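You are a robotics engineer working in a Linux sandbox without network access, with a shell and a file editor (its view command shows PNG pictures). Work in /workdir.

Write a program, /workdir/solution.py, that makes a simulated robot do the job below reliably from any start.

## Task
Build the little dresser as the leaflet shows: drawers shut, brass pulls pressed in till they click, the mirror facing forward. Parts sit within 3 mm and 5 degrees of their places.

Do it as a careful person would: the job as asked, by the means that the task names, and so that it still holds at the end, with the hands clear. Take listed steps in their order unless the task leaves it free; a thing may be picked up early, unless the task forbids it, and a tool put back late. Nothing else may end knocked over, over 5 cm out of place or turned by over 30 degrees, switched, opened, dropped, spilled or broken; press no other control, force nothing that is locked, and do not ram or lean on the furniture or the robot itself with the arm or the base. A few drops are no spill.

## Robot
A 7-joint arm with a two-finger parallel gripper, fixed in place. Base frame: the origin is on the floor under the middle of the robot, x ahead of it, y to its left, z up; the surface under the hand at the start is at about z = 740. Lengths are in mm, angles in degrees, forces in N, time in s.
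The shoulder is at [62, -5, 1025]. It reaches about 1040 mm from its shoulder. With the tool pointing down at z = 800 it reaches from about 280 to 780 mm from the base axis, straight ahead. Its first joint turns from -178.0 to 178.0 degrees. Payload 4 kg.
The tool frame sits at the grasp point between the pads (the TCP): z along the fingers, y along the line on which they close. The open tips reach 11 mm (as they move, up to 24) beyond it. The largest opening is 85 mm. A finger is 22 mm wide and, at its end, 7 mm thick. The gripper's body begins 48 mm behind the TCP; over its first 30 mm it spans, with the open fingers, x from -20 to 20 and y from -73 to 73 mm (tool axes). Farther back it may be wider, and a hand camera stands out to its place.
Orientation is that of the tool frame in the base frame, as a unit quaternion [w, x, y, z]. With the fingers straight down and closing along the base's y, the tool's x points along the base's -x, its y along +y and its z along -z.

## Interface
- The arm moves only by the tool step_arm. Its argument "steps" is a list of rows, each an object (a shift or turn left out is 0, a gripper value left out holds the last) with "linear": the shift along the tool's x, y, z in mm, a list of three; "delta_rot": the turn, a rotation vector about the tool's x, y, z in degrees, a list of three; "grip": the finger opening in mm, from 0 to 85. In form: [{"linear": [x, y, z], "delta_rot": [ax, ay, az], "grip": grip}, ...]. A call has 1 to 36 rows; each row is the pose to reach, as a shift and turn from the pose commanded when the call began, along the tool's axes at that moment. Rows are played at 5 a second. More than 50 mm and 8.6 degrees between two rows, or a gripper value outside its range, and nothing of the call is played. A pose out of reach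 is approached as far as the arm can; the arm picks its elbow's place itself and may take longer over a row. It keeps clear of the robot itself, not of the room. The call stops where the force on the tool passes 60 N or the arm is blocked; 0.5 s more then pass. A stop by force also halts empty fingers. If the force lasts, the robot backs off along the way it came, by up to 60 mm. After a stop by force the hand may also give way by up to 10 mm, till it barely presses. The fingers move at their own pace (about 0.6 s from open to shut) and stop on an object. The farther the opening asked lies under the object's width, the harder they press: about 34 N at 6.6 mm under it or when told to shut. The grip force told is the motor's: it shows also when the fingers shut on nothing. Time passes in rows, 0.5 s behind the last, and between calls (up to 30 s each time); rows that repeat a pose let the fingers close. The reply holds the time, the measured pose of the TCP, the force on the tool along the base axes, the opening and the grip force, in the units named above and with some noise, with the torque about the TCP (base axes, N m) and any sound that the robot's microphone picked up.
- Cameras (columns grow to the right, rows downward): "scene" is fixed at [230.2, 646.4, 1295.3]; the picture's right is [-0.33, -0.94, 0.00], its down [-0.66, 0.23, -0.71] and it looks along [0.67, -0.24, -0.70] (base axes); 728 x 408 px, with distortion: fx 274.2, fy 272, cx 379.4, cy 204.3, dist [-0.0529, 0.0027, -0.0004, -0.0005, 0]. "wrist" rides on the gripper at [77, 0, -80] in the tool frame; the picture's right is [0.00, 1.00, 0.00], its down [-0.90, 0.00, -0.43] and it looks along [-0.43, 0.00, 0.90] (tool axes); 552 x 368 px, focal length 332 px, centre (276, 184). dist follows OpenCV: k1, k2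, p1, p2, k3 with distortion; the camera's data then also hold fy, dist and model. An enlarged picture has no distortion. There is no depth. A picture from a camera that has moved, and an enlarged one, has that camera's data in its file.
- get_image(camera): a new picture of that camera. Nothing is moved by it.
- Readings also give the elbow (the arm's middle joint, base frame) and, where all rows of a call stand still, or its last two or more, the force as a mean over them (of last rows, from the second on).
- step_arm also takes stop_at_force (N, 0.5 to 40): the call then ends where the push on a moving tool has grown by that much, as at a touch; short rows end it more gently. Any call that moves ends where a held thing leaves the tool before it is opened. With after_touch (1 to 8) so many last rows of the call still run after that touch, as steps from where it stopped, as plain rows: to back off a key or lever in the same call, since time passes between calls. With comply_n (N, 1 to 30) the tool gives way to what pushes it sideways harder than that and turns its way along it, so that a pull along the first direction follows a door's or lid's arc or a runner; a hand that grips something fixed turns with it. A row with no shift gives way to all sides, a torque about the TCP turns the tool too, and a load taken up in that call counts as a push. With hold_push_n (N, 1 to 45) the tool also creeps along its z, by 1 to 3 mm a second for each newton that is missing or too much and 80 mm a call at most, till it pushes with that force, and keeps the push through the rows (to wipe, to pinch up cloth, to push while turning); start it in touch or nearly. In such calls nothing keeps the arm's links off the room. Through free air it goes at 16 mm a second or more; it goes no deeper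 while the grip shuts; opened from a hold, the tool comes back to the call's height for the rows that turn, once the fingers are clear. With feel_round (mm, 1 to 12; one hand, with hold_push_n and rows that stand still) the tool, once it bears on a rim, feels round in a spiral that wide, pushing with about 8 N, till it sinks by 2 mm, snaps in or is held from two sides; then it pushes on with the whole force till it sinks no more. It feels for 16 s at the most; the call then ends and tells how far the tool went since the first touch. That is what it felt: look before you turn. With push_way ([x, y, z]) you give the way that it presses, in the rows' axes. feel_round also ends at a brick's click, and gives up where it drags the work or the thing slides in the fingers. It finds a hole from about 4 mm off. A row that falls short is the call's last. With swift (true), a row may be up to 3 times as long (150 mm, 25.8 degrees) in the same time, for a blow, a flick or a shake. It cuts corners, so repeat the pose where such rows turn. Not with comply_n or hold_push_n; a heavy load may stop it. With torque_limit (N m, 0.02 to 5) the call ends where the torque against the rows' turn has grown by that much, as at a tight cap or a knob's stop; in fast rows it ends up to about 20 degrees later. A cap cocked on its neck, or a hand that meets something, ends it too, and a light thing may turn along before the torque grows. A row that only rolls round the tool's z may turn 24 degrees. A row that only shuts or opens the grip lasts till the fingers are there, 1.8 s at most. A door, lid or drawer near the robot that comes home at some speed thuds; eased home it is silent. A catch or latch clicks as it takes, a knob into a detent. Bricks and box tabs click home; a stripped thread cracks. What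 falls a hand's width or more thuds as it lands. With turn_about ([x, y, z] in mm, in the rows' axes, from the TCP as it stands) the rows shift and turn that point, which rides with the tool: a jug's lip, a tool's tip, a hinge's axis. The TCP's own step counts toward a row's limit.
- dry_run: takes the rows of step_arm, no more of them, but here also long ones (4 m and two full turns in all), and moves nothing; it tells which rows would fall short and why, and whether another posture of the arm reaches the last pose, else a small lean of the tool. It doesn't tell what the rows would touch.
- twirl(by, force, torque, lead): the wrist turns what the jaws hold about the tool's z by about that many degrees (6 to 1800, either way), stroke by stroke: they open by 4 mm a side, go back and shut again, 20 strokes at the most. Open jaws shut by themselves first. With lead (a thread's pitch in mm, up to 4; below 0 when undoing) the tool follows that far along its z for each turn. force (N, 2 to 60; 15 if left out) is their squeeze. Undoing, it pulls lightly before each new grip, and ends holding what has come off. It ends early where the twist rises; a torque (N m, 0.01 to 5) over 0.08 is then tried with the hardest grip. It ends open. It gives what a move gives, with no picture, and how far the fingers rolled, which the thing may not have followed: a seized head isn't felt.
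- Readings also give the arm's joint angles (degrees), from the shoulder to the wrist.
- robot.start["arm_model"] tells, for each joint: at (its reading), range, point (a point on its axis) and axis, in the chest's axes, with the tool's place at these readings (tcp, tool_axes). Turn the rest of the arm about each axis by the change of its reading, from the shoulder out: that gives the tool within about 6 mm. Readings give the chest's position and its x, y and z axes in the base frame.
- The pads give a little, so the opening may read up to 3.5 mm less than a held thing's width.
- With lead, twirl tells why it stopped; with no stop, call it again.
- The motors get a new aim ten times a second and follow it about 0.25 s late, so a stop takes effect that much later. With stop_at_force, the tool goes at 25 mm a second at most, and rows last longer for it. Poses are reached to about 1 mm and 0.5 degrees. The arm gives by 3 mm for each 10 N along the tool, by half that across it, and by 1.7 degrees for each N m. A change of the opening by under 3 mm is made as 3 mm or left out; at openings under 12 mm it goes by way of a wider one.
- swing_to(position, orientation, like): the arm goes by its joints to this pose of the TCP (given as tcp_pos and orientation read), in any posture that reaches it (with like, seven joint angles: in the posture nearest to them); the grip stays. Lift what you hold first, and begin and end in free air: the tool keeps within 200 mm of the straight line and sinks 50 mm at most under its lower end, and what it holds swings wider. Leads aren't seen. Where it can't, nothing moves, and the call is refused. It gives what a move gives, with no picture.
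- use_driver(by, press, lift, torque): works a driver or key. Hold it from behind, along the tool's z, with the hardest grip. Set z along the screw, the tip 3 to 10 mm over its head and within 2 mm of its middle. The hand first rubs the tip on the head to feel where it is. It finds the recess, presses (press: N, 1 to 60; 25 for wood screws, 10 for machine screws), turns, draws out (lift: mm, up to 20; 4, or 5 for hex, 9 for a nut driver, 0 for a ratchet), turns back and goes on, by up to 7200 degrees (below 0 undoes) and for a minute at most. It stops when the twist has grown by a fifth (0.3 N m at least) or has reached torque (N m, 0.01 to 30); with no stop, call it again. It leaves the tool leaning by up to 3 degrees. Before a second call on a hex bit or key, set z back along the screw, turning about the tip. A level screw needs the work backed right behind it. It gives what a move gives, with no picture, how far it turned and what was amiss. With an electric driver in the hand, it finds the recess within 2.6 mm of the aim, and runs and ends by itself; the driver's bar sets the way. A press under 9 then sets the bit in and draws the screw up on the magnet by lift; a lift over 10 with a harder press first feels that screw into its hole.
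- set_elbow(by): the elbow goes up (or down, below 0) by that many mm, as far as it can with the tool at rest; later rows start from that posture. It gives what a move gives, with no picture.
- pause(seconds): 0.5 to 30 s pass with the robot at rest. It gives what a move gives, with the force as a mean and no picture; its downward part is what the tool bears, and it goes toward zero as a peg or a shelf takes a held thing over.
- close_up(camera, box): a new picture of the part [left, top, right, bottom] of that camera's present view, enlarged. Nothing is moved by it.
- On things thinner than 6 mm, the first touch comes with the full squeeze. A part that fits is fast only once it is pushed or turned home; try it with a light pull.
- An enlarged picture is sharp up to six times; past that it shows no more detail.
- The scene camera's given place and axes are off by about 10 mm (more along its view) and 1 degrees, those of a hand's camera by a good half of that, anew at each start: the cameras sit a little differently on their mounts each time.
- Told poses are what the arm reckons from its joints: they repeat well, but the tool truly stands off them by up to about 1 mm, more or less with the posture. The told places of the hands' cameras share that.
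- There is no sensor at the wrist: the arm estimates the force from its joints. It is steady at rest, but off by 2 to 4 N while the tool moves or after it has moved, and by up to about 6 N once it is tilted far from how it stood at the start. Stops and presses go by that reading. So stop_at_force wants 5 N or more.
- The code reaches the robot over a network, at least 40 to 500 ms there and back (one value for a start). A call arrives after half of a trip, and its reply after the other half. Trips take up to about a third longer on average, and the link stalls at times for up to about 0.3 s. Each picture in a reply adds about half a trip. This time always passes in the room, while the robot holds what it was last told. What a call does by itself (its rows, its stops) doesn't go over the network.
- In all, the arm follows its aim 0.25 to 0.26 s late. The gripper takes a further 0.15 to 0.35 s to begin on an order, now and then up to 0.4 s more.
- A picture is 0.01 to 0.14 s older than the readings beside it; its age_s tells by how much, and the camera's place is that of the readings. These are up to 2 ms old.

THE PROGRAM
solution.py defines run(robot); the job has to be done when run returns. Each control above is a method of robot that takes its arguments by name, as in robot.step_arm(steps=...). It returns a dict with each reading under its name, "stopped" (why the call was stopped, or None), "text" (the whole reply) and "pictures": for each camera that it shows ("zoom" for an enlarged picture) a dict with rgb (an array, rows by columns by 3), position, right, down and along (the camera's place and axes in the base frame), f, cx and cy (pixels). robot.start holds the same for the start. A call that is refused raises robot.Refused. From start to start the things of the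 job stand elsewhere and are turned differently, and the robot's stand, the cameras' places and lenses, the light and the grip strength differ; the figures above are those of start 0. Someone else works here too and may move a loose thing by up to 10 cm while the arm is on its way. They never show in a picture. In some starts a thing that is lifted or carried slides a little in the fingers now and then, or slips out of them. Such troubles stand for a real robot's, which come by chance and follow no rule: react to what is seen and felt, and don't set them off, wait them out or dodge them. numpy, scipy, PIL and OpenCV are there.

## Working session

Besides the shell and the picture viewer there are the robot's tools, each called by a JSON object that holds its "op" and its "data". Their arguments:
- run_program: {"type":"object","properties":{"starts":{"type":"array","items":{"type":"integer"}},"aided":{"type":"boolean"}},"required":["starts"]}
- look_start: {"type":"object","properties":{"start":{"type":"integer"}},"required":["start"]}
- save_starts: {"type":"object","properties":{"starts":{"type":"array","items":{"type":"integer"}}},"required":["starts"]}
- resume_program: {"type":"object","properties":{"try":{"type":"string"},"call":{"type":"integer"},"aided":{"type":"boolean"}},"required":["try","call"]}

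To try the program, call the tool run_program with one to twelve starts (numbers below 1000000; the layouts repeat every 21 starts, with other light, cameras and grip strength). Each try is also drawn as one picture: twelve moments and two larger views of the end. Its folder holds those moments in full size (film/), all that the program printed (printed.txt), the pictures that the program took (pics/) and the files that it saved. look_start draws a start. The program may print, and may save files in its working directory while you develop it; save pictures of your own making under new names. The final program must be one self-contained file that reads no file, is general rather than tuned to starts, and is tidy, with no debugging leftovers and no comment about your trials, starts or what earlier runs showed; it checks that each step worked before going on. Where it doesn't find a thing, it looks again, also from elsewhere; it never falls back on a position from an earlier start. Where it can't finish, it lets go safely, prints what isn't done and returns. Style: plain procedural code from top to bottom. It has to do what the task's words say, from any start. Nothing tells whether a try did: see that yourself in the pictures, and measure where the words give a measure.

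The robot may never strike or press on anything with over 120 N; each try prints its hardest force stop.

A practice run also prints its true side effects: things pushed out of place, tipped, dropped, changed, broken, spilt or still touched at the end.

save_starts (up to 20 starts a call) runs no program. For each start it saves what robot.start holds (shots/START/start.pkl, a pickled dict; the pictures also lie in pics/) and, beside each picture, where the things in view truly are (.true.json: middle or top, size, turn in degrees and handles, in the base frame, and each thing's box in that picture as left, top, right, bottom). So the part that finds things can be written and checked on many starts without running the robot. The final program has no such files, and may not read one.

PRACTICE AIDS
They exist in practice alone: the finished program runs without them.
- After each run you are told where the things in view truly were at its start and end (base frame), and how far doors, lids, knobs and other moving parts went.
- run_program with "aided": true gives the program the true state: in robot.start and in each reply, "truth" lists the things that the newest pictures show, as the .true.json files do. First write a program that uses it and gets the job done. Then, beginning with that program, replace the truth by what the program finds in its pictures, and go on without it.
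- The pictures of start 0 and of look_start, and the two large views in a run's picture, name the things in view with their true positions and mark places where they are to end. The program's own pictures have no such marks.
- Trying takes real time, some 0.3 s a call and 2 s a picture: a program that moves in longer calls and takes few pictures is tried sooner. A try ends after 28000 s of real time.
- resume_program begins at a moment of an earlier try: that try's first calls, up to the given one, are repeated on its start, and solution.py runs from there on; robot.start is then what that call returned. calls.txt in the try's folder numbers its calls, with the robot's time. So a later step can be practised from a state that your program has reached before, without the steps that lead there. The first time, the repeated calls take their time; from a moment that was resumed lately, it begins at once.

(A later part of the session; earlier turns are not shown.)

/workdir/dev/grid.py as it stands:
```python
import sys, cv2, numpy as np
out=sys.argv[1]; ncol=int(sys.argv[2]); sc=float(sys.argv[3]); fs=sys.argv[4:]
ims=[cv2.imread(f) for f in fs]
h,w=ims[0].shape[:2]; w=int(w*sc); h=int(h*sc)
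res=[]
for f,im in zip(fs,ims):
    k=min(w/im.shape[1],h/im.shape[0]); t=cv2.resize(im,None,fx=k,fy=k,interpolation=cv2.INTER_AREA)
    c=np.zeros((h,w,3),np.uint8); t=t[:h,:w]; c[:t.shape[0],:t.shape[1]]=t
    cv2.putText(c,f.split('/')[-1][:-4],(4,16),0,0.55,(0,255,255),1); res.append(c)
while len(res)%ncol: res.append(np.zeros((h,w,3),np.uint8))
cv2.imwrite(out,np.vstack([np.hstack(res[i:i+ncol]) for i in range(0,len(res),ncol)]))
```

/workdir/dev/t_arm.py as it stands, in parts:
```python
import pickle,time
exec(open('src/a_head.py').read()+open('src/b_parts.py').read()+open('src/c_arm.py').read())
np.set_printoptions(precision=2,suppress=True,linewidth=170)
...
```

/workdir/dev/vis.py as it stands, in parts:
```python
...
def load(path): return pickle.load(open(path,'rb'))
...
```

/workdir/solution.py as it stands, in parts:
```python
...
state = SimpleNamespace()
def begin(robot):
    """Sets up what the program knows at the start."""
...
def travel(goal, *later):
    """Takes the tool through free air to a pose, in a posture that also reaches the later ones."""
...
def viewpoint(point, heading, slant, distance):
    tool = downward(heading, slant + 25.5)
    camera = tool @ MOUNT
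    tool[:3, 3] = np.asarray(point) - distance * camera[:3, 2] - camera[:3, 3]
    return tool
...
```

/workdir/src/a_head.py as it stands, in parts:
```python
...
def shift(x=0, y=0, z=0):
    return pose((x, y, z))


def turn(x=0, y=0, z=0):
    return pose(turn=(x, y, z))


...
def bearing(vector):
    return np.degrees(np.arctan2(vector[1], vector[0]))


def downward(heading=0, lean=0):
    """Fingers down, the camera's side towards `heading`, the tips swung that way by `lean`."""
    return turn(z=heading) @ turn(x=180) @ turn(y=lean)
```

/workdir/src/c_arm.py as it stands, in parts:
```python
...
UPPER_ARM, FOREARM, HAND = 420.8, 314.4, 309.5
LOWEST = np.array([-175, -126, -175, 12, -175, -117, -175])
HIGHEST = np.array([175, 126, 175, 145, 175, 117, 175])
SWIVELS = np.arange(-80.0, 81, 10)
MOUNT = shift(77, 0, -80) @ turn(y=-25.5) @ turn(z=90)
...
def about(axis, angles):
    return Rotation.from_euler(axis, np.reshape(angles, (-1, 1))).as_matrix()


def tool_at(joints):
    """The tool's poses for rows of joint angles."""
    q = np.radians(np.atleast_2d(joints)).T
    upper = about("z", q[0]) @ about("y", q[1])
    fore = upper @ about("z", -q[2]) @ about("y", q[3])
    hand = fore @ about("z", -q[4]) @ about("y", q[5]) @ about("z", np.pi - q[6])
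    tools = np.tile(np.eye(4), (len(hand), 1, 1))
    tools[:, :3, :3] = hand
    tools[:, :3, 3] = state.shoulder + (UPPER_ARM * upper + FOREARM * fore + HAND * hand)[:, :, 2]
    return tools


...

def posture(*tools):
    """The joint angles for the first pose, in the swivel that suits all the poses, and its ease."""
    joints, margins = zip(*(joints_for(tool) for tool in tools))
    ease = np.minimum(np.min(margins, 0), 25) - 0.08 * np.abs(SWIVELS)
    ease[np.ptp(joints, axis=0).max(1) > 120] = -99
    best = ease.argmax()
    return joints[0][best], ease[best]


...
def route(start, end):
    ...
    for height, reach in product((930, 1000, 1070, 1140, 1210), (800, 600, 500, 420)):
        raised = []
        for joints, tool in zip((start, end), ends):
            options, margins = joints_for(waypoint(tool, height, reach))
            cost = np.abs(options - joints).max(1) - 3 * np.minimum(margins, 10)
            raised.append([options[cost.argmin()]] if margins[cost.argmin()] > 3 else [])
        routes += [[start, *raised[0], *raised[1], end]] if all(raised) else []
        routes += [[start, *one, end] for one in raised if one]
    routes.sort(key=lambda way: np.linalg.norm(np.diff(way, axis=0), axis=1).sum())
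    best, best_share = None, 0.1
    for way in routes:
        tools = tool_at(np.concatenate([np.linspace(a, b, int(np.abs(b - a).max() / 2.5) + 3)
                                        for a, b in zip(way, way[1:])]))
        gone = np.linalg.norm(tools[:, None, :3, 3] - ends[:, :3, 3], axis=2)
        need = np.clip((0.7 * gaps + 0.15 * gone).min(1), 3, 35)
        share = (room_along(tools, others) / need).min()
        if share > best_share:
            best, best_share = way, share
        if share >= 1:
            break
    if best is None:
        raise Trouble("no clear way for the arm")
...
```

{"op": "run_program", "data": {"starts": [2,4,5,8,13,16], "aided": true}}

```text
start 2: the program crashed; ended at 19 s after 14 calls; force stops 0; side effects: none; picture: runs/010_start2/film.png
truly, at the start (base frame, mm): dresser plinth middle [303.0, 479.0, 751.0], turned -136.0 degrees; left dresser side middle [251.0, 694.0, 821.0], turned -49.0 degrees; right dresser side middle [288.0, 651.0, 821.0], turned -49.0 degrees; back panel middle [203.0, 747.0, 810.0], turned 41.0 degrees; little drawer middle [379.0, 246.0, 760.0], turned -44.0 degrees; little drawer middle [499.0, 327.0, 760.0], turned -50.0 degrees; little drawer middle [635.0, 156.0, 760.0], turned -170.0 degrees; dresser top middle [-17.0, 646.0, 758.0], turned 134.0 degrees; mirror post middle [637.0, 406.0, 793.0], turned -53.0 degrees; mirror post middle [667.0, 366.0, 793.0], turned -53.0 degrees; framed mirror middle [163.0, 792.0, 796.0], turned 41.0 degrees; brass pull middle [480.0, 571.0, 755.0], turned -50.0 degrees; brass pull middle [505.0, 540.0, 755.0], turned -50.0 degrees; brass pull middle [531.0, 510.0, 755.0], turned -50.0 degrees; panel rack middle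 [226.0, 719.0, 750.0], turned -49.0 degrees; knob holder middle [505.0, 540.0, 746.0], turned -50.0 degrees
truly, at the end (base frame, mm): dresser plinth middle [303.0, 479.0, 751.0], turned -136.0 degrees; left dresser side middle [251.0, 694.0, 821.0], turned -49.0 degrees; right dresser side middle [288.0, 651.0, 821.0], turned -49.0 degrees; back panel middle [203.0, 747.0, 810.0], turned 41.0 degrees; little drawer middle [379.0, 246.0, 760.0], turned -44.0 degrees; little drawer middle [499.0, 327.0, 760.0], turned -50.0 degrees; little drawer middle [635.0, 156.0, 760.0], turned -170.0 degrees; dresser top middle [-17.0, 646.0, 758.0], turned 134.0 degrees; mirror post middle [637.0, 406.0, 793.0], turned -53.0 degrees; mirror post middle [667.0, 366.0, 793.0], turned -53.0 degrees; framed mirror middle [163.0, 792.0, 796.0], turned 41.0 degrees; brass pull middle [480.0, 571.0, 755.0], turned -50.0 degrees; brass pull middle [505.0, 540.0, 755.0], turned -50.0 degrees; brass pull middle [531.0, 510.0, 755.0], turned -50.0 degrees
Traceback (most recent call last):
  File "solution.py", line 352, in swing
    reply = state.robot.swing_to(position=list(tool[:3, 3]), orientation=[w, x, y, z],
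Refused: it found no way there; nothing moved

During handling of the above exception, another exception occurred:

Traceback (most recent call last):
  File "solution.py", line 393, in run
    travel(viewpoint((60 + r * np.cos(np.radians(a)), r * np.sin(np.radians(a)), 740), a, sl, d))
    ~~~~~~^^^^^^^^^^^^^^^^^^^^^^^^^^^^^^^^^^^^^^^^^^^^^^^^^^^^^^^^^^^^^^^^^^^^^^^^^^^^^^^^^^^^^^^
  File "solution.py", line 372, in travel
    swing(goal, end)
    ~~~~~^^^^^^^^^^^
  File "solution.py", line 355, in swing
    raise Trouble(f"the arm refused a move: {refusal}")
<run_path>.Trouble: the arm refused a move: it found no way there; nothing moved

start 4: the program crashed; ended at 9 s after 4 calls; force stops 0; side effects: none; picture: runs/010_start4/film.png
truly, at the start (base frame, mm): dresser plinth middle [284.0, 329.0, 751.0], turned -86.0 degrees; left dresser side middle [192.0, 634.0, 821.0], turned -70.0 degrees; right dresser side middle [211.0, 580.0, 821.0], turned -70.0 degrees; back panel middle [166.0, 701.0, 810.0], turned 20.0 degrees; little drawer middle [435.0, 136.0, 760.0], turned -46.0 degrees; little drawer middle [559.0, 237.0, 760.0], turned -49.0 degrees; little drawer middle [670.0, 36.0, 760.0], turned -120.0 degrees; dresser top middle [31.0, 490.0, 758.0], turned 137.0 degrees; mirror post middle [719.0, 243.0, 793.0], turned -40.0 degrees; mirror post middle [757.0, 211.0, 793.0], turned -40.0 degrees; framed mirror middle [146.0, 757.0, 796.0], turned 20.0 degrees
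truly, at the end (base frame, mm): dresser plinth middle [284.0, 329.0, 751.0], turned -86.0 degrees; left dresser side middle [192.0, 634.0, 821.0], turned -70.0 degrees; right dresser side middle [211.0, 580.0, 821.0], turned -70.0 degrees; back panel middle [166.0, 701.0, 810.0], turned 20.0 degrees; little drawer middle [435.0, 136.0, 760.0], turned -46.0 degrees; little drawer middle [559.0, 237.0, 760.0], turned -49.0 degrees; little drawer middle [670.0, 36.0, 760.0], turned -120.0 degrees; dresser top middle [31.0, 490.0, 758.0], turned 137.0 degrees; mirror post middle [719.0, 243.0, 793.0], turned -40.0 degrees; mirror post middle [757.0, 211.0, 793.0], turned -40.0 degrees; framed mirror middle [146.0, 757.0, 796.0], turned 20.0 degrees
Traceback (most recent call last):
  File "solution.py", line 352, in swing
    reply = state.robot.swing_to(position=list(tool[:3, 3]), orientation=[w, x, y, z],
Refused: it found no way there; nothing moved

During handling of the above exception, another exception occurred:

Traceback (most recent call last):
  File "solution.py", line 393, in run
    travel(viewpoint((60 + r * np.cos(np.radians(a)), r * np.sin(np.radians(a)), 740), a, sl, d))
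    ~~~~~~^^^^^^^^^^^^^^^^^^^^^^^^^^^^^^^^^^^^^^^^^^^^^^^^^^^^^^^^^^^^^^^^^^^^^^^^^^^^^^^^^^^^^^^
  File "solution.py", line 371, in travel
    swing(tool_at(joints)[0], joints)
    ~~~~~^^^^^^^^^^^^^^^^^^^^^^^^^^^^
  File "solution.py", line 355, in swing
    raise Trouble(f"the arm refused a move: {refusal}")
<run_path>.Trouble: the arm refused a move: it found no way there; nothing moved

start 5: the program crashed; ended at 10 s after 5 calls; force stops 0; side effects: none; picture: runs/010_start5/film.png
truly, at the start (base frame, mm): dresser plinth middle [432.0, -27.0, 751.0], turned 25.0 degrees; left dresser side middle [567.0, 210.0, 821.0], turned -95.0 degrees; right dresser side middle [563.0, 153.0, 821.0], turned -95.0 degrees; back panel middle [571.0, 281.0, 810.0], turned -5.0 degrees; little drawer middle [318.0, -283.0, 760.0], turned -89.0 degrees; little drawer middle [479.0, -275.0, 760.0], turned -97.0 degrees; little drawer middle [465.0, -477.0, 760.0], turned 172.0 degrees; dresser top middle [345.0, 332.0, 758.0], turned 79.0 degrees; mirror post middle [670.0, -283.0, 793.0], turned -60.0 degrees; mirror post middle [695.0, -326.0, 793.0], turned -60.0 degrees; framed mirror middle [576.0, 341.0, 796.0], turned -5.0 degrees; brass pull middle [695.0, -117.0, 755.0], turned -114.0 degrees; brass pull middle [662.0, -190.0, 755.0], turned -114.0 degrees; panel rack middle [568.0, 245.0, 750.0], turned -95.0 degrees; knob holder middle [679.0, -154.0, 746.0], turned -114.0 degrees; dresser leaflet middle [835.0, -98.0, 873.0], turned -90.0 degrees
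truly, at the end (base frame, mm): dresser plinth middle [432.0, -27.0, 751.0], turned 25.0 degrees; left dresser side middle [567.0, 210.0, 821.0], turned -95.0 degrees; right dresser side middle [563.0, 153.0, 821.0], turned -95.0 degrees; back panel middle [571.0, 281.0, 810.0], turned -5.0 degrees; little drawer middle [318.0, -283.0, 760.0], turned -89.0 degrees; little drawer middle [479.0, -275.0, 760.0], turned -97.0 degrees; little drawer middle [465.0, -477.0, 760.0], turned 172.0 degrees; dresser top middle [345.0, 332.0, 758.0], turned 79.0 degrees; mirror post middle [670.0, -283.0, 793.0], turned -60.0 degrees; mirror post middle [695.0, -326.0, 793.0], turned -60.0 degrees; framed mirror middle [576.0, 341.0, 796.0], turned -5.0 degrees
Traceback (most recent call last):
  File "solution.py", line 352, in swing
    reply = state.robot.swing_to(position=list(tool[:3, 3]), orientation=[w, x, y, z],
Refused: it found no way there; nothing moved

During handling of the above exception, another exception occurred:

Traceback (most recent call last):
  File "solution.py", line 393, in run
    travel(viewpoint((60 + r * np.cos(np.radians(a)), r * np.sin(np.radians(a)), 740), a, sl, d))
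    ~~~~~~^^^^^^^^^^^^^^^^^^^^^^^^^^^^^^^^^^^^^^^^^^^^^^^^^^^^^^^^^^^^^^^^^^^^^^^^^^^^^^^^^^^^^^^
  File "solution.py", line 371, in travel
    swing(tool_at(joints)[0], joints)
    ~~~~~^^^^^^^^^^^^^^^^^^^^^^^^^^^^
  File "solution.py", line 355, in swing
    raise Trouble(f"the arm refused a move: {refusal}")
<run_path>.Trouble: the arm refused a move: it found no way there; nothing moved

start 8: the program crashed; ended at 20 s after 12 calls; force stops 0; side effects: none; picture: runs/010_start8/film.png
truly, at the start (base frame, mm): dresser plinth middle [566.0, 59.0, 751.0], turned 176.0 degrees; left dresser side middle [586.0, 248.0, 821.0], turned -84.0 degrees; right dresser side middle [592.0, 191.0, 821.0], turned -84.0 degrees; back panel middle [576.0, 319.0, 810.0], turned 6.0 degrees; little drawer middle [340.0, -138.0, 760.0], turned -83.0 degrees; little drawer middle [490.0, -193.0, 760.0], turned -87.0 degrees; little drawer middle [388.0, -384.0, 760.0], turned 168.0 degrees; dresser top middle [367.0, 287.0, 758.0], turned -100.0 degrees; mirror post middle [696.0, -311.0, 793.0], turned -124.0 degrees; mirror post middle [668.0, -352.0, 793.0], turned -124.0 degrees; framed mirror middle [570.0, 378.0, 796.0], turned 6.0 degrees; brass pull middle [671.0, -143.0, 755.0], turned -113.0 degrees; brass pull middle [655.0, -180.0, 755.0], turned -113.0 degrees; brass pull middle [640.0, -217.0, 755.0], turned -113.0 degrees; knob holder middle [655.0, -180.0, 746.0], turned -113.0 degrees; post holder middle [682.0, -331.0, 748.0], turned -124.0 degrees
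truly, at the end (base frame, mm): dresser plinth middle [566.0, 59.0, 751.0], turned 176.0 degrees; left dresser side middle [586.0, 248.0, 821.0], turned -84.0 degrees; right dresser side middle [592.0, 191.0, 821.0], turned -84.0 degrees; back panel middle [576.0, 319.0, 810.0], turned 6.0 degrees; little drawer middle [340.0, -138.0, 760.0], turned -83.0 degrees; little drawer middle [490.0, -193.0, 760.0], turned -87.0 degrees; little drawer middle [388.0, -384.0, 760.0], turned 168.0 degrees; dresser top middle [367.0, 287.0, 758.0], turned -100.0 degrees; mirror post middle [696.0, -311.0, 793.0], turned -124.0 degrees; mirror post middle [668.0, -352.0, 793.0], turned -124.0 degrees; framed mirror middle [570.0, 378.0, 796.0], turned 6.0 degrees; brass pull middle [671.0, -143.0, 755.0], turned -113.0 degrees; brass pull middle [655.0, -180.0, 755.0], turned -113.0 degrees; brass pull middle [640.0, -217.0, 755.0], turned -113.0 degrees
Traceback (most recent call last):
  File "solution.py", line 352, in swing
    reply = state.robot.swing_to(position=list(tool[:3, 3]), orientation=[w, x, y, z],
Refused: it found no way there; nothing moved

During handling of the above exception, another exception occurred:

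Traceback (most recent call last):
  File "solution.py", line 393, in run
    travel(viewpoint((60 + r * np.cos(np.radians(a)), r * np.sin(np.radians(a)), 740), a, sl, d))
    ~~~~~~^^^^^^^^^^^^^^^^^^^^^^^^^^^^^^^^^^^^^^^^^^^^^^^^^^^^^^^^^^^^^^^^^^^^^^^^^^^^^^^^^^^^^^^
  File "solution.py", line 372, in travel
    swing(goal, end)
    ~~~~~^^^^^^^^^^^
  File "solution.py", line 355, in swing
    raise Trouble(f"the arm refused a move: {refusal}")
<run_path>.Trouble: the arm refused a move: it found no way there; nothing moved

start 13: the program crashed; ended at 8 s after 4 calls; force stops 0; side effects: none; picture: runs/010_start13/film.png
truly, at the start (base frame, mm): dresser plinth middle [410.0, 447.0, 751.0], turned 55.0 degrees; left dresser side middle [264.0, 622.0, 821.0], turned -58.0 degrees; right dresser side middle [295.0, 574.0, 821.0], turned -58.0 degrees; back panel middle [225.0, 682.0, 810.0], turned 32.0 degrees; little drawer middle [445.0, 128.0, 760.0], turned -49.0 degrees; little drawer middle [553.0, 256.0, 760.0], turned -45.0 degrees; little drawer middle [689.0, 22.0, 760.0], turned -153.0 degrees; dresser top middle [34.0, 522.0, 758.0], turned -65.0 degrees; mirror post middle [795.0, 271.0, 793.0], turned -76.0 degrees; mirror post middle [807.0, 222.0, 793.0], turned -76.0 degrees; framed mirror middle [193.0, 732.0, 796.0], turned 32.0 degrees; brass pull middle [605.0, 353.0, 755.0], turned -40.0 degrees; brass pull middle [636.0, 327.0, 755.0], turned -40.0 degrees; brass pull middle [666.0, 302.0, 755.0], turned -40.0 degrees; panel rack middle [244.0, 651.0, 750.0], turned -58.0 degrees
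truly, at the end (base frame, mm): dresser plinth middle [410.0, 447.0, 751.0], turned 55.0 degrees; left dresser side middle [264.0, 622.0, 821.0], turned -58.0 degrees; right dresser side middle [295.0, 574.0, 821.0], turned -58.0 degrees; back panel middle [225.0, 682.0, 810.0], turned 32.0 degrees; little drawer middle [445.0, 128.0, 760.0], turned -49.0 degrees; little drawer middle [553.0, 256.0, 760.0], turned -45.0 degrees; little drawer middle [689.0, 22.0, 760.0], turned -153.0 degrees; dresser top middle [34.0, 522.0, 758.0], turned -65.0 degrees; mirror post middle [795.0, 271.0, 793.0], turned -76.0 degrees; mirror post middle [807.0, 222.0, 793.0], turned -76.0 degrees; framed mirror middle [193.0, 732.0, 796.0], turned 32.0 degrees; brass pull middle [605.0, 353.0, 755.0], turned -40.0 degrees; brass pull middle [636.0, 327.0, 755.0], turned -40.0 degrees; brass pull middle [666.0, 302.0, 755.0], turned -40.0 degrees
Traceback (most recent call last):
  File "solution.py", line 352, in swing
    reply = state.robot.swing_to(position=list(tool[:3, 3]), orientation=[w, x, y, z],
Refused: it found no way there; nothing moved

During handling of the above exception, another exception occurred:

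Traceback (most recent call last):
  File "solution.py", line 393, in run
    travel(viewpoint((60 + r * np.cos(np.radians(a)), r * np.sin(np.radians(a)), 740), a, sl, d))
    ~~~~~~^^^^^^^^^^^^^^^^^^^^^^^^^^^^^^^^^^^^^^^^^^^^^^^^^^^^^^^^^^^^^^^^^^^^^^^^^^^^^^^^^^^^^^^
  File "solution.py", line 372, in travel
    swing(goal, end)
    ~~~~~^^^^^^^^^^^
  File "solution.py", line 355, in swing
    raise Trouble(f"the arm refused a move: {refusal}")
<run_path>.Trouble: the arm refused a move: it found no way there; nothing moved

start 16: the program crashed; ended at 21 s after 12 calls; force stops 0; side effects: none; picture: runs/010_start16/film.png
truly, at the start (base frame, mm): dresser plinth middle [530.0, -23.0, 751.0], turned -115.0 degrees; left dresser side middle [568.0, 256.0, 821.0], turned -85.0 degrees; right dresser side middle [573.0, 199.0, 821.0], turned -85.0 degrees; back panel middle [559.0, 327.0, 810.0], turned 5.0 degrees; little drawer middle [292.0, -179.0, 760.0], turned -95.0 degrees; little drawer middle [442.0, -267.0, 760.0], turned -91.0 degrees; little drawer middle [343.0, -490.0, 760.0], turned 154.0 degrees; dresser top middle [355.0, 307.0, 758.0], turned -87.0 degrees; mirror post middle [626.0, -362.0, 793.0], turned -113.0 degrees; mirror post middle [607.0, -408.0, 793.0], turned -113.0 degrees; framed mirror middle [554.0, 387.0, 796.0], turned 5.0 degrees; brass pull middle [586.0, -217.0, 755.0], turned -98.0 degrees; brass pull middle [581.0, -256.0, 755.0], turned -98.0 degrees; brass pull middle [576.0, -296.0, 755.0], turned -98.0 degrees; knob holder middle [581.0, -256.0, 746.0], turned -98.0 degrees; post holder middle [616.0, -385.0, 748.0], turned -113.0 degrees
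truly, at the end (base frame, mm): dresser plinth middle [530.0, -23.0, 751.0], turned -115.0 degrees; left dresser side middle [568.0, 256.0, 821.0], turned -85.0 degrees; right dresser side middle [573.0, 199.0, 821.0], turned -85.0 degrees; back panel middle [559.0, 327.0, 810.0], turned 5.0 degrees; little drawer middle [292.0, -179.0, 760.0], turned -95.0 degrees; little drawer middle [442.0, -267.0, 760.0], turned -91.0 degrees; little drawer middle [343.0, -490.0, 760.0], turned 154.0 degrees; dresser top middle [355.0, 307.0, 758.0], turned -87.0 degrees; mirror post middle [626.0, -362.0, 793.0], turned -113.0 degrees; mirror post middle [607.0, -408.0, 793.0], turned -113.0 degrees; framed mirror middle [554.0, 387.0, 796.0], turned 5.0 degrees; brass pull middle [586.0, -217.0, 755.0], turned -98.0 degrees; brass pull middle [581.0, -256.0, 755.0], turned -98.0 degrees; brass pull middle [576.0, -296.0, 755.0], turned -98.0 degrees
Traceback (most recent call last):
  File "solution.py", line 352, in swing
    reply = state.robot.swing_to(position=list(tool[:3, 3]), orientation=[w, x, y, z],
Refused: it found no way there; nothing moved

During handling of the above exception, another exception occurred:

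Traceback (most recent call last):
  File "solution.py", line 393, in run
    travel(viewpoint((60 + r * np.cos(np.radians(a)), r * np.sin(np.radians(a)), 740), a, sl, d))
    ~~~~~~^^^^^^^^^^^^^^^^^^^^^^^^^^^^^^^^^^^^^^^^^^^^^^^^^^^^^^^^^^^^^^^^^^^^^^^^^^^^^^^^^^^^^^^
  File "solution.py", line 372, in travel
    swing(goal, end)
    ~~~~~^^^^^^^^^^^
  File "solution.py", line 355, in swing
    raise Trouble(f"the arm refused a move: {refusal}")
<run_path>.Trouble: the arm refused a move: it found no way there; nothing moved
```

```bash
cd /workdir && for s in 2 4 8 13; do echo == $s; cut -c1-330 runs/010_start$s/calls.txt | tail -5; done
```

```text
== 2
9 14.4 s get_image
10 16.8 s swing_to
11 16.9 s get_image
12 19.1 s swing_to
13 19.2 s get_image
== 4
1 2.8 s swing_to
2 5.6 s swing_to
3 8.3 s swing_to
== 8
7 14.2 s get_image
8 16.7 s swing_to
9 16.8 s get_image
10 19.2 s swing_to
11 19.3 s get_image
== 13
1 2.6 s swing_to
2 5.2 s swing_to
3 7.9 s swing_to
```

```bash
cd /workdir && cat > dev/t_arm2.py <<'E'
import pickle,time,sys
exec(open('solution.py').read())
np.set_printoptions(precision=1,suppress=True,linewidth=170)
class Fake:
    Refused=KeyError
    def __init__(s,st): s.start=st; s.n=0
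    def swing_to(s,position,orientation,like):
        s.n+=1; print(s.n,np.array(position),np.array(like)); return {'stopped':None,'joint angles':like,'tcp_pos':position,'orientation':orientation}
    def get_image(s,camera): s.n+=1; return {'pictures':{'wrist':{}},'truth':[]}
for s in (2,4,8,13):
    st=pickle.load(open(f'shots/{s}/start.pkl','rb')); print(s,st['joint angles'])
    f=Fake(st)
    begin(f); state.table=960
    for a in np.arange(-70,111,36.)[:6 if s in(2,8) else 1]:
        travel(viewpoint((60 + 470 * np.cos(np.radians(a)), 470 * np.sin(np.radians(a)), 740), a, 5, 500)); f.n+=1
E
python3 dev/t_arm2.py; cat runs/010_start2/pics/*wrist*.json | tail -c 600
```

```text
2 [76.7, 21.0, -1.0, 90.5, 0.4, 68.5, 102.3]
1 [ 392.6  284.5 1029.6] [40.  13.4 -0.8 94.7  0.3 64.3 76.7]
2 [ 487.6   27.6 1065. ] [ 3.3  5.9 -0.5 98.9  0.2 60.  51.2]
3 [ 408.4 -227.5 1098.6] [-33.3  -1.7  -0.2 103.    0.1  55.8  25.6]
4 [ 197.  -376.5 1130.1] [-70.   -9.3   0.  107.2  -0.   51.6   0. ]
6 [ 392.2 -224.1 1130.1] [-34.   -9.3   0.  107.2   0.   51.6  -0. ]
8 [ 460.4   14.  1130.1] [  2.   -9.3   0.  107.2   0.   51.6  -0. ]
10 [ 375.7  246.7 1130.1] [ 38.   -9.3   0.  107.2   0.   51.6  -0. ]
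12 [ 170.4  385.2 1130.1] [ 74.   -9.3   0.  107.2   0.   51.6  -0. ]
14 [ -77.   376.5 1130.1] [110.   -9.3   0.  107.2   0.   51.6  -0. ]
4 [127.7, -46.6, 84.4, 90.0, 46.5, 94.0, 138.4]
1 [ 425.3 -147.7 1114.3] [ 88.2 -39.1  67.5  93.4  37.2  85.5 110.7]
2 [ 354.5 -209.4 1177.5] [ 48.6 -31.7  50.6  96.9  27.9  77.   83. ]
3 [ 306.3 -247.3 1199.5] [  9.1 -24.2  33.8 100.3  18.6  68.6  55.3]
4 [ 267.8 -302.6 1179.3] [-30.4 -16.7  16.9 103.7   9.3  60.1  27.6]
5 [ 197.  -376.5 1130.1] [-69.9  -9.3   0.  107.2   0.   51.6  -0.1]
8 [9.9, 28.9, 43.2, 79.7, -19.7, 79.0, -146.5]
1 [ 374.4 -311.5 1070. ] [-30.1   9.8  21.6  93.4  -9.9  65.3 -73.2]
2 [ 197.  -376.5 1130.1] [-70.   -9.3   0.  107.2  -0.   51.6   0. ]
4 [ 392.2 -224.1 1130.1] [-34.   -9.3   0.  107.2  -0.   51.6   0. ]
6 [ 460.4   14.  1130.1] [  2.   -9.3   0.  107.2  -0.   51.6   0. ]
8 [ 375.7  246.7 1130.1] [ 38.   -9.3   0.  107.2  -0.   51.6   0. ]
10 [ 170.4  385.2 1130.1] [ 74.   -9.3   0.  107.2   0.   51.6  -0. ]
12 [ -77.   376.5 1130.1] [110.   -9.3   0.  107.2   0.   51.6  -0. ]
13 [84.6, 20.4, 0.4, 85.4, -0.1, 74.1, 95.9]
1 [ 368.   315.8 1052.9] [46.  13.   0.3 90.8 -0.1 68.5 71.9]
2 [ 486.7   53.4 1080.4] [ 7.3  5.6  0.2 96.3 -0.  62.8 47.9]
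3 [ 415.3 -217.2 1106.2] [-31.3  -1.9   0.1 101.7  -0.   57.2  23.9]
4 [ 197.  -376.5 1130.1] [-70.   -9.3   0.  107.2   0.   51.6  -0. ]
.076}{"position": [486.2, 16.3, 1238.2], "right": [0.0349, -0.9994, 0.0027], "down": [-0.9957, -0.035, -0.0854], "along": [0.0854, 0.0003, -0.9964], "f": 331.8, "cx": 276.0, "cy": 184.0, "age_s": 0.104}{"position": [395.4, 263.8, 1238.1], "right": [0.6178, -0.7863, 0.0014], "down": [-0.7835, -0.6158, -0.0833], "along": [0.0663, 0.0504, -0.9966], "f": 331.8, "cx": 276.0, "cy": 184.0, "age_s": 0.095}{"position": [176.9, 409.9, 1238.1], "right": [0.9612, -0.2759, -0.0008], "down": [-0.2749, -0.9571, -0.092], "along": [0.0246, 0.0887, -0.9958], "f": 331.8, "cx": 276.0, "cy": 184.0, "age_s": 0.091}
```

View /workdir/runs/010_start2/film.png

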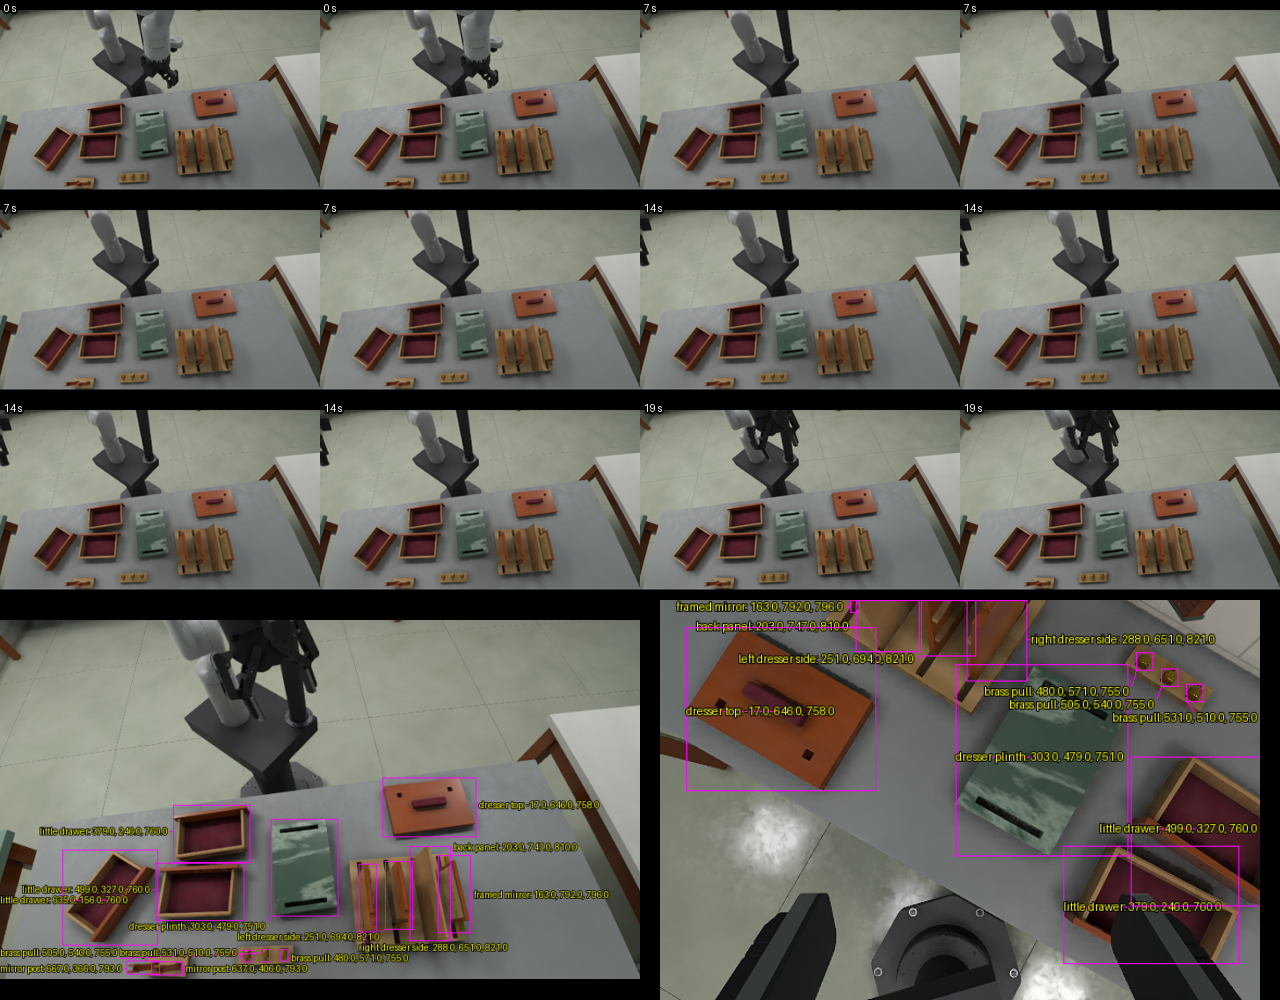

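```bash
cd /workdir && ls runs/010_start13/film runs/010_start13/pics; python3 dev/grid.py dev/g1.png 3 0.8 $(for s in 2 4 5 8 13 16; do ls runs/010_start$s/film/* | tail -1; done)
```

```text
runs/010_start13/film:
00_0s.png
01_0s.png
02_0s.png
03_5s.png
04_5s.png
05_5s.png
06_5s.png
07_5s.png
08_5s.png
09_8s.png
10_8s.png
11_8s.png

runs/010_start13/pics:
000_scene.json
000_scene.png
000_wrist.json
000_wrist.png
```

View /workdir/dev/g1.png

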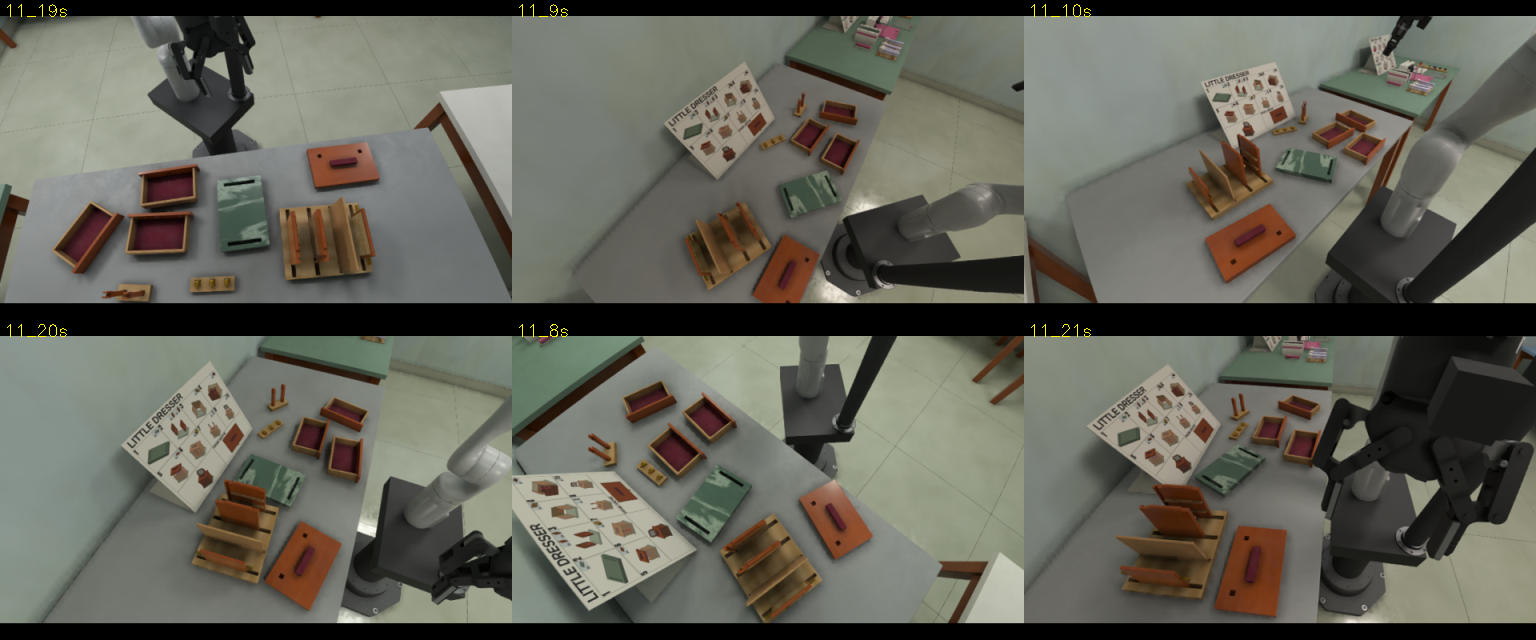

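```bash
cd /workdir && python3 - <<'E'
import pickle,numpy as np,cv2,json
np.set_printoptions(precision=0,suppress=True)
for s,uv in ((1,(465,335)),(4,(528,368)),(5,(553,380)),(6,(613,393)),(8,(645,339))):
    j=json.load(open(f'shots/{s}/pics/000_scene.json'))
    K=np.array([[j['f'],0,j['cx']],[0,j.get('fy',j['f']),j['cy']],[0,0,1]])
    x,y=cv2.undistortPoints(np.array([[uv]],float),K,np.array(j['dist']))[0,0]
    d=x*np.array(j['right'])+y*np.array(j['down'])+np.array(j['along']); p=np.array(j['position'])
    print(s,p+d*(745-p[2])/d[2])
E
python3 - <<'E'
import cv2,numpy as np
im=cv2.imread('/workdir/runs/010_start16/film/11_21s.png'); print(im.shape)
cv2.imwrite('/workdir/dev/g1.png',cv2.resize((255*(im[:,im.shape[1]//2:]/255.)**0.55).astype(np.uint8),None,fx=2.5,fy=2.5,interpolation=cv2.INTER_CUBIC))
E
```

```text
1 [-46. 146. 745.]
4 [-41. 174. 745.]
5 [-34. 155. 745.]
6 [-88. 131. 745.]
8 [-57. 181. 745.]
(400, 640, 3)
```

View /workdir/dev/g1.png

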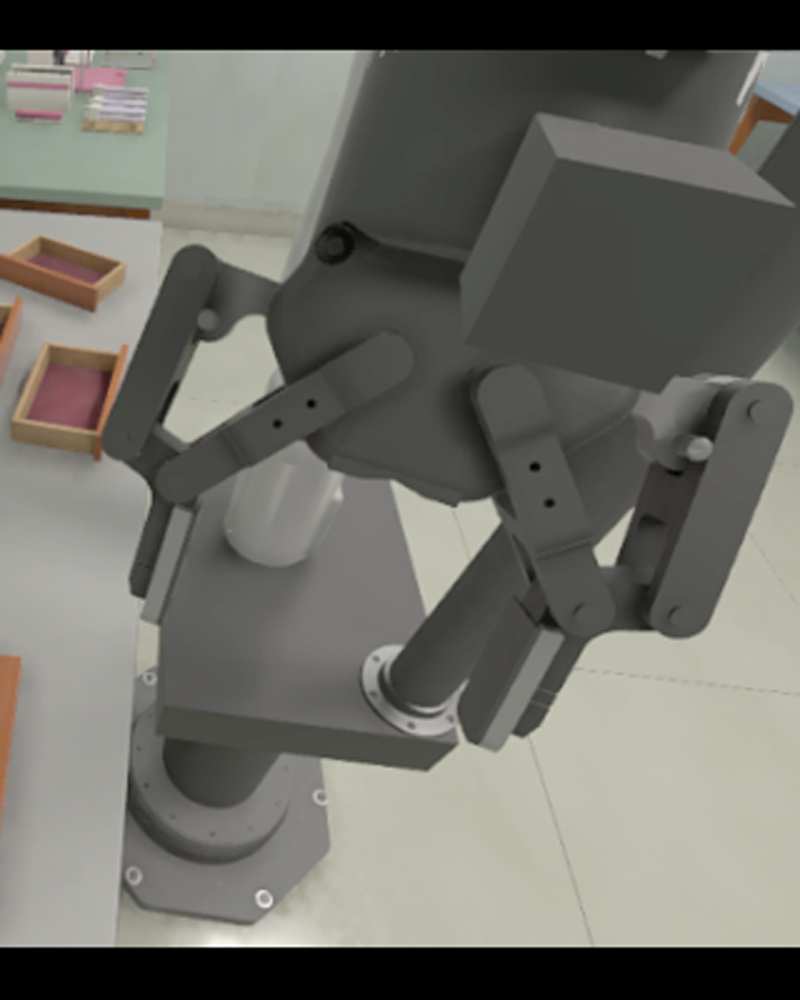

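```bash
cd /workdir && python3 - <<'E'
s=open('src/c_arm.py').read()
old=s[s.index('def tool_at(joints):'):s.index('def posture(*tools):')]
new='''def links(joints):
    """The axes of the upper arm and of the forearm for rows of joint angles."""
    q = np.radians(np.atleast_2d(joints)).T
    upper = about("z", q[0]) @ about("y", q[1])
    return upper, upper @ about("z", -q[2]) @ about("y", q[3])


def tool_at(joints):
    """The tool's poses for rows of joint angles."""
    q = np.radians(np.atleast_2d(joints)).T
    upper, fore = links(joints)
    hand = fore @ about("z", -q[4]) @ about("y", q[5]) @ about("z", np.pi - q[6])
    tools = np.tile(np.eye(4), (len(hand), 1, 1))
    tools[:, :3, :3] = hand
    tools[:, :3, 3] = state.shoulder + (UPPER_ARM * upper + FOREARM * fore + HAND * hand)[:, :, 2]
    return tools


def off_mast(joints):
    """How far the arm's middle line stays from the mast on the robot's stand."""
    upper, fore = links(joints)
    elbow = UPPER_ARM * upper[:, None, :2, 2]
    shares = np.linspace(0, 1, 9)[:, None]
    line = np.concatenate([shares * elbow, elbow + shares * FOREARM * fore[:, None, :2, 2]], 1)
    return np.linalg.norm(line - MAST, axis=2).min(1)


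def joints_for(tool):
    """The joint angles for a pose, a row for each swivel, and their margins to the limits."""
    wrist = tool[:3, 3] - HAND * tool[:3, 2] - state.shoulder
    bend = (wrist @ wrist - UPPER_ARM ** 2 - FOREARM ** 2) / (2 * UPPER_ARM * FOREARM)
    q3 = np.radians(SWIVELS)
    q4 = np.full(len(q3), np.arccos(np.clip(bend, -1, 1)))
    x, y = FOREARM * np.sin(q4) * np.cos(q3), -FOREARM * np.sin(q4) * np.sin(q3)
    z = UPPER_ARM + FOREARM * np.cos(q4)
    out = np.sqrt(np.maximum(x ** 2 + z ** 2 - wrist[2] ** 2, 0))
    q2 = np.arctan2(out, wrist[2]) - np.arctan2(x, z)
    q1 = np.arctan2(wrist[1], wrist[0]) - np.arctan2(y, out)
    shoulder = np.degrees([q1, q2, q3, q4]).T
    rest = links(shoulder)[1].transpose(0, 2, 1) @ tool[:3, :3]
    q5 = -np.arctan2(rest[:, 1, 2], rest[:, 0, 2])
    q6 = np.arccos(np.clip(rest[:, 2, 2], -1, 1))
    q7 = np.arctan2(rest[:, 2, 1], rest[:, 2, 0])
    joints = np.c_[shoulder, np.degrees([q5, q6, q7]).T]
    margin = np.minimum.reduce([np.minimum(joints - LOWEST, HIGHEST - joints).min(1), joints[:, 5],
                                (out - 100) / 4, (off_mast(joints) - 115) / 2])
    return joints, margin - 30 * max(bend - 1, 0)


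'''
s=s.replace(old,new).replace('SWIVELS = ','MAST = np.array([-105, 160])\nSWIVELS = ')
s=s.replace('''        tools = tool_at(np.concatenate([np.linspace(a, b, int(np.abs(b - a).max() / 2.5) + 3)
                                        for a, b in zip(way, way[1:])]))
''','''        path = np.concatenate([np.linspace(a, b, int(np.abs(b - a).max() / 2.5) + 3)
                               for a, b in zip(way, way[1:])])
        if off_mast(path).min() < min(130, off_mast([start, end]).min() - 5):
            continue
        tools = tool_at(path)
''')
s=s.replace('''    routes.sort(key''','''    routes += [[start, np.r_[(start[0] + end[0]) / 2, 20, 0, 80, 0, 70, (start[6] + end[6]) / 2], end]]
    routes.sort(key''')
open('src/c_arm.py','w').write(s)
E
cat > dev/x_survey.py <<'E'
import pickle, time, traceback
LOG = []
def take(tag, box=None):
    r = state.robot.get_image(camera="wrist") if box is None else state.robot.close_up(camera="wrist", box=box)
    p = r["pictures"]["wrist" if box is None else "zoom"]
    LOG.append(dict(p, tag=tag, truth=r.get("truth"), tcp=r.get("tcp_pos"), ori=r.get("orientation"), aim=state.aim, joints=r.get("joint angles")))
    return r
def viewpoint(point, heading, slant, distance):
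    tool = downward(heading, slant + 25.5)
    camera = tool @ MOUNT
    tool[:3, 3] = np.asarray(point) - distance * camera[:3, 2] - camera[:3, 3]
    return tool
def go(T, tag):
    try:
        travel(T); state.reply = state.robot.pause(seconds=0.7); take(tag); return True
    except Trouble as e:
        print(tag, e, np.round(T[:3, 3]), state.reply["joint angles"])
def run(robot):
    begin(robot)
    state.table = 960
    az = np.linspace(-45, 85, 5)
    t0 = time.time()
    for a, r, sl, d in [(a, 420, -5, 520) for a in az] + [(a, 720, 25, 540) for a in az[::-1]]:
        go(viewpoint((60 + r * np.cos(np.radians(a)), r * np.sin(np.radians(a)), 740), a, sl, d), "survey")
    state.table = 905
    P = [t for l in LOG for t in l["truth"] if t["name"] == "dresser plinth"][0]
    c = np.array(P["centre"]) + (0, 0, 11); a = bearing(c - state.shoulder)
    for h, sl, d, dx, dy in ((-130, -15, 330, 0, 0), (-90, 5, 300, 60, 30), (-45, -25, 350, -60, -40), (0, -25, 400, 0, 70), (0, 15, 310, 50, -60), (45, 0, 290, -50, 40), (90, -25, 350, 0, -50), (130, 0, 320, 0, 0)):
        go(viewpoint(c + turn(z=a)[:3, :3] @ (dx, dy, 0), a + h, sl, d), "plinth")
    go(shift(330, 260, 1050) @ downward(15, -15), "mast")
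    if EXTRA:
        c = np.array(robot.start["pictures"]["scene"]["position"])
        go(shift(480, 100, 1250) @ downward(bearing(c - (480, 100, 0)) + 15, 110), "scenecam")
        go(shift(*c) @ downward(bearing(c - state.shoulder), 70), "into")
        print(state.reply["text"][:300])
    print(time.time() - t0, state.reply["time"])
    pickle.dump(LOG, open("log.pkl", "wb"))
EXTRA = True
E
cat src/a_head.py src/b_parts.py src/c_arm.py dev/x_survey.py > solution.py
```

```text
(no output)
```

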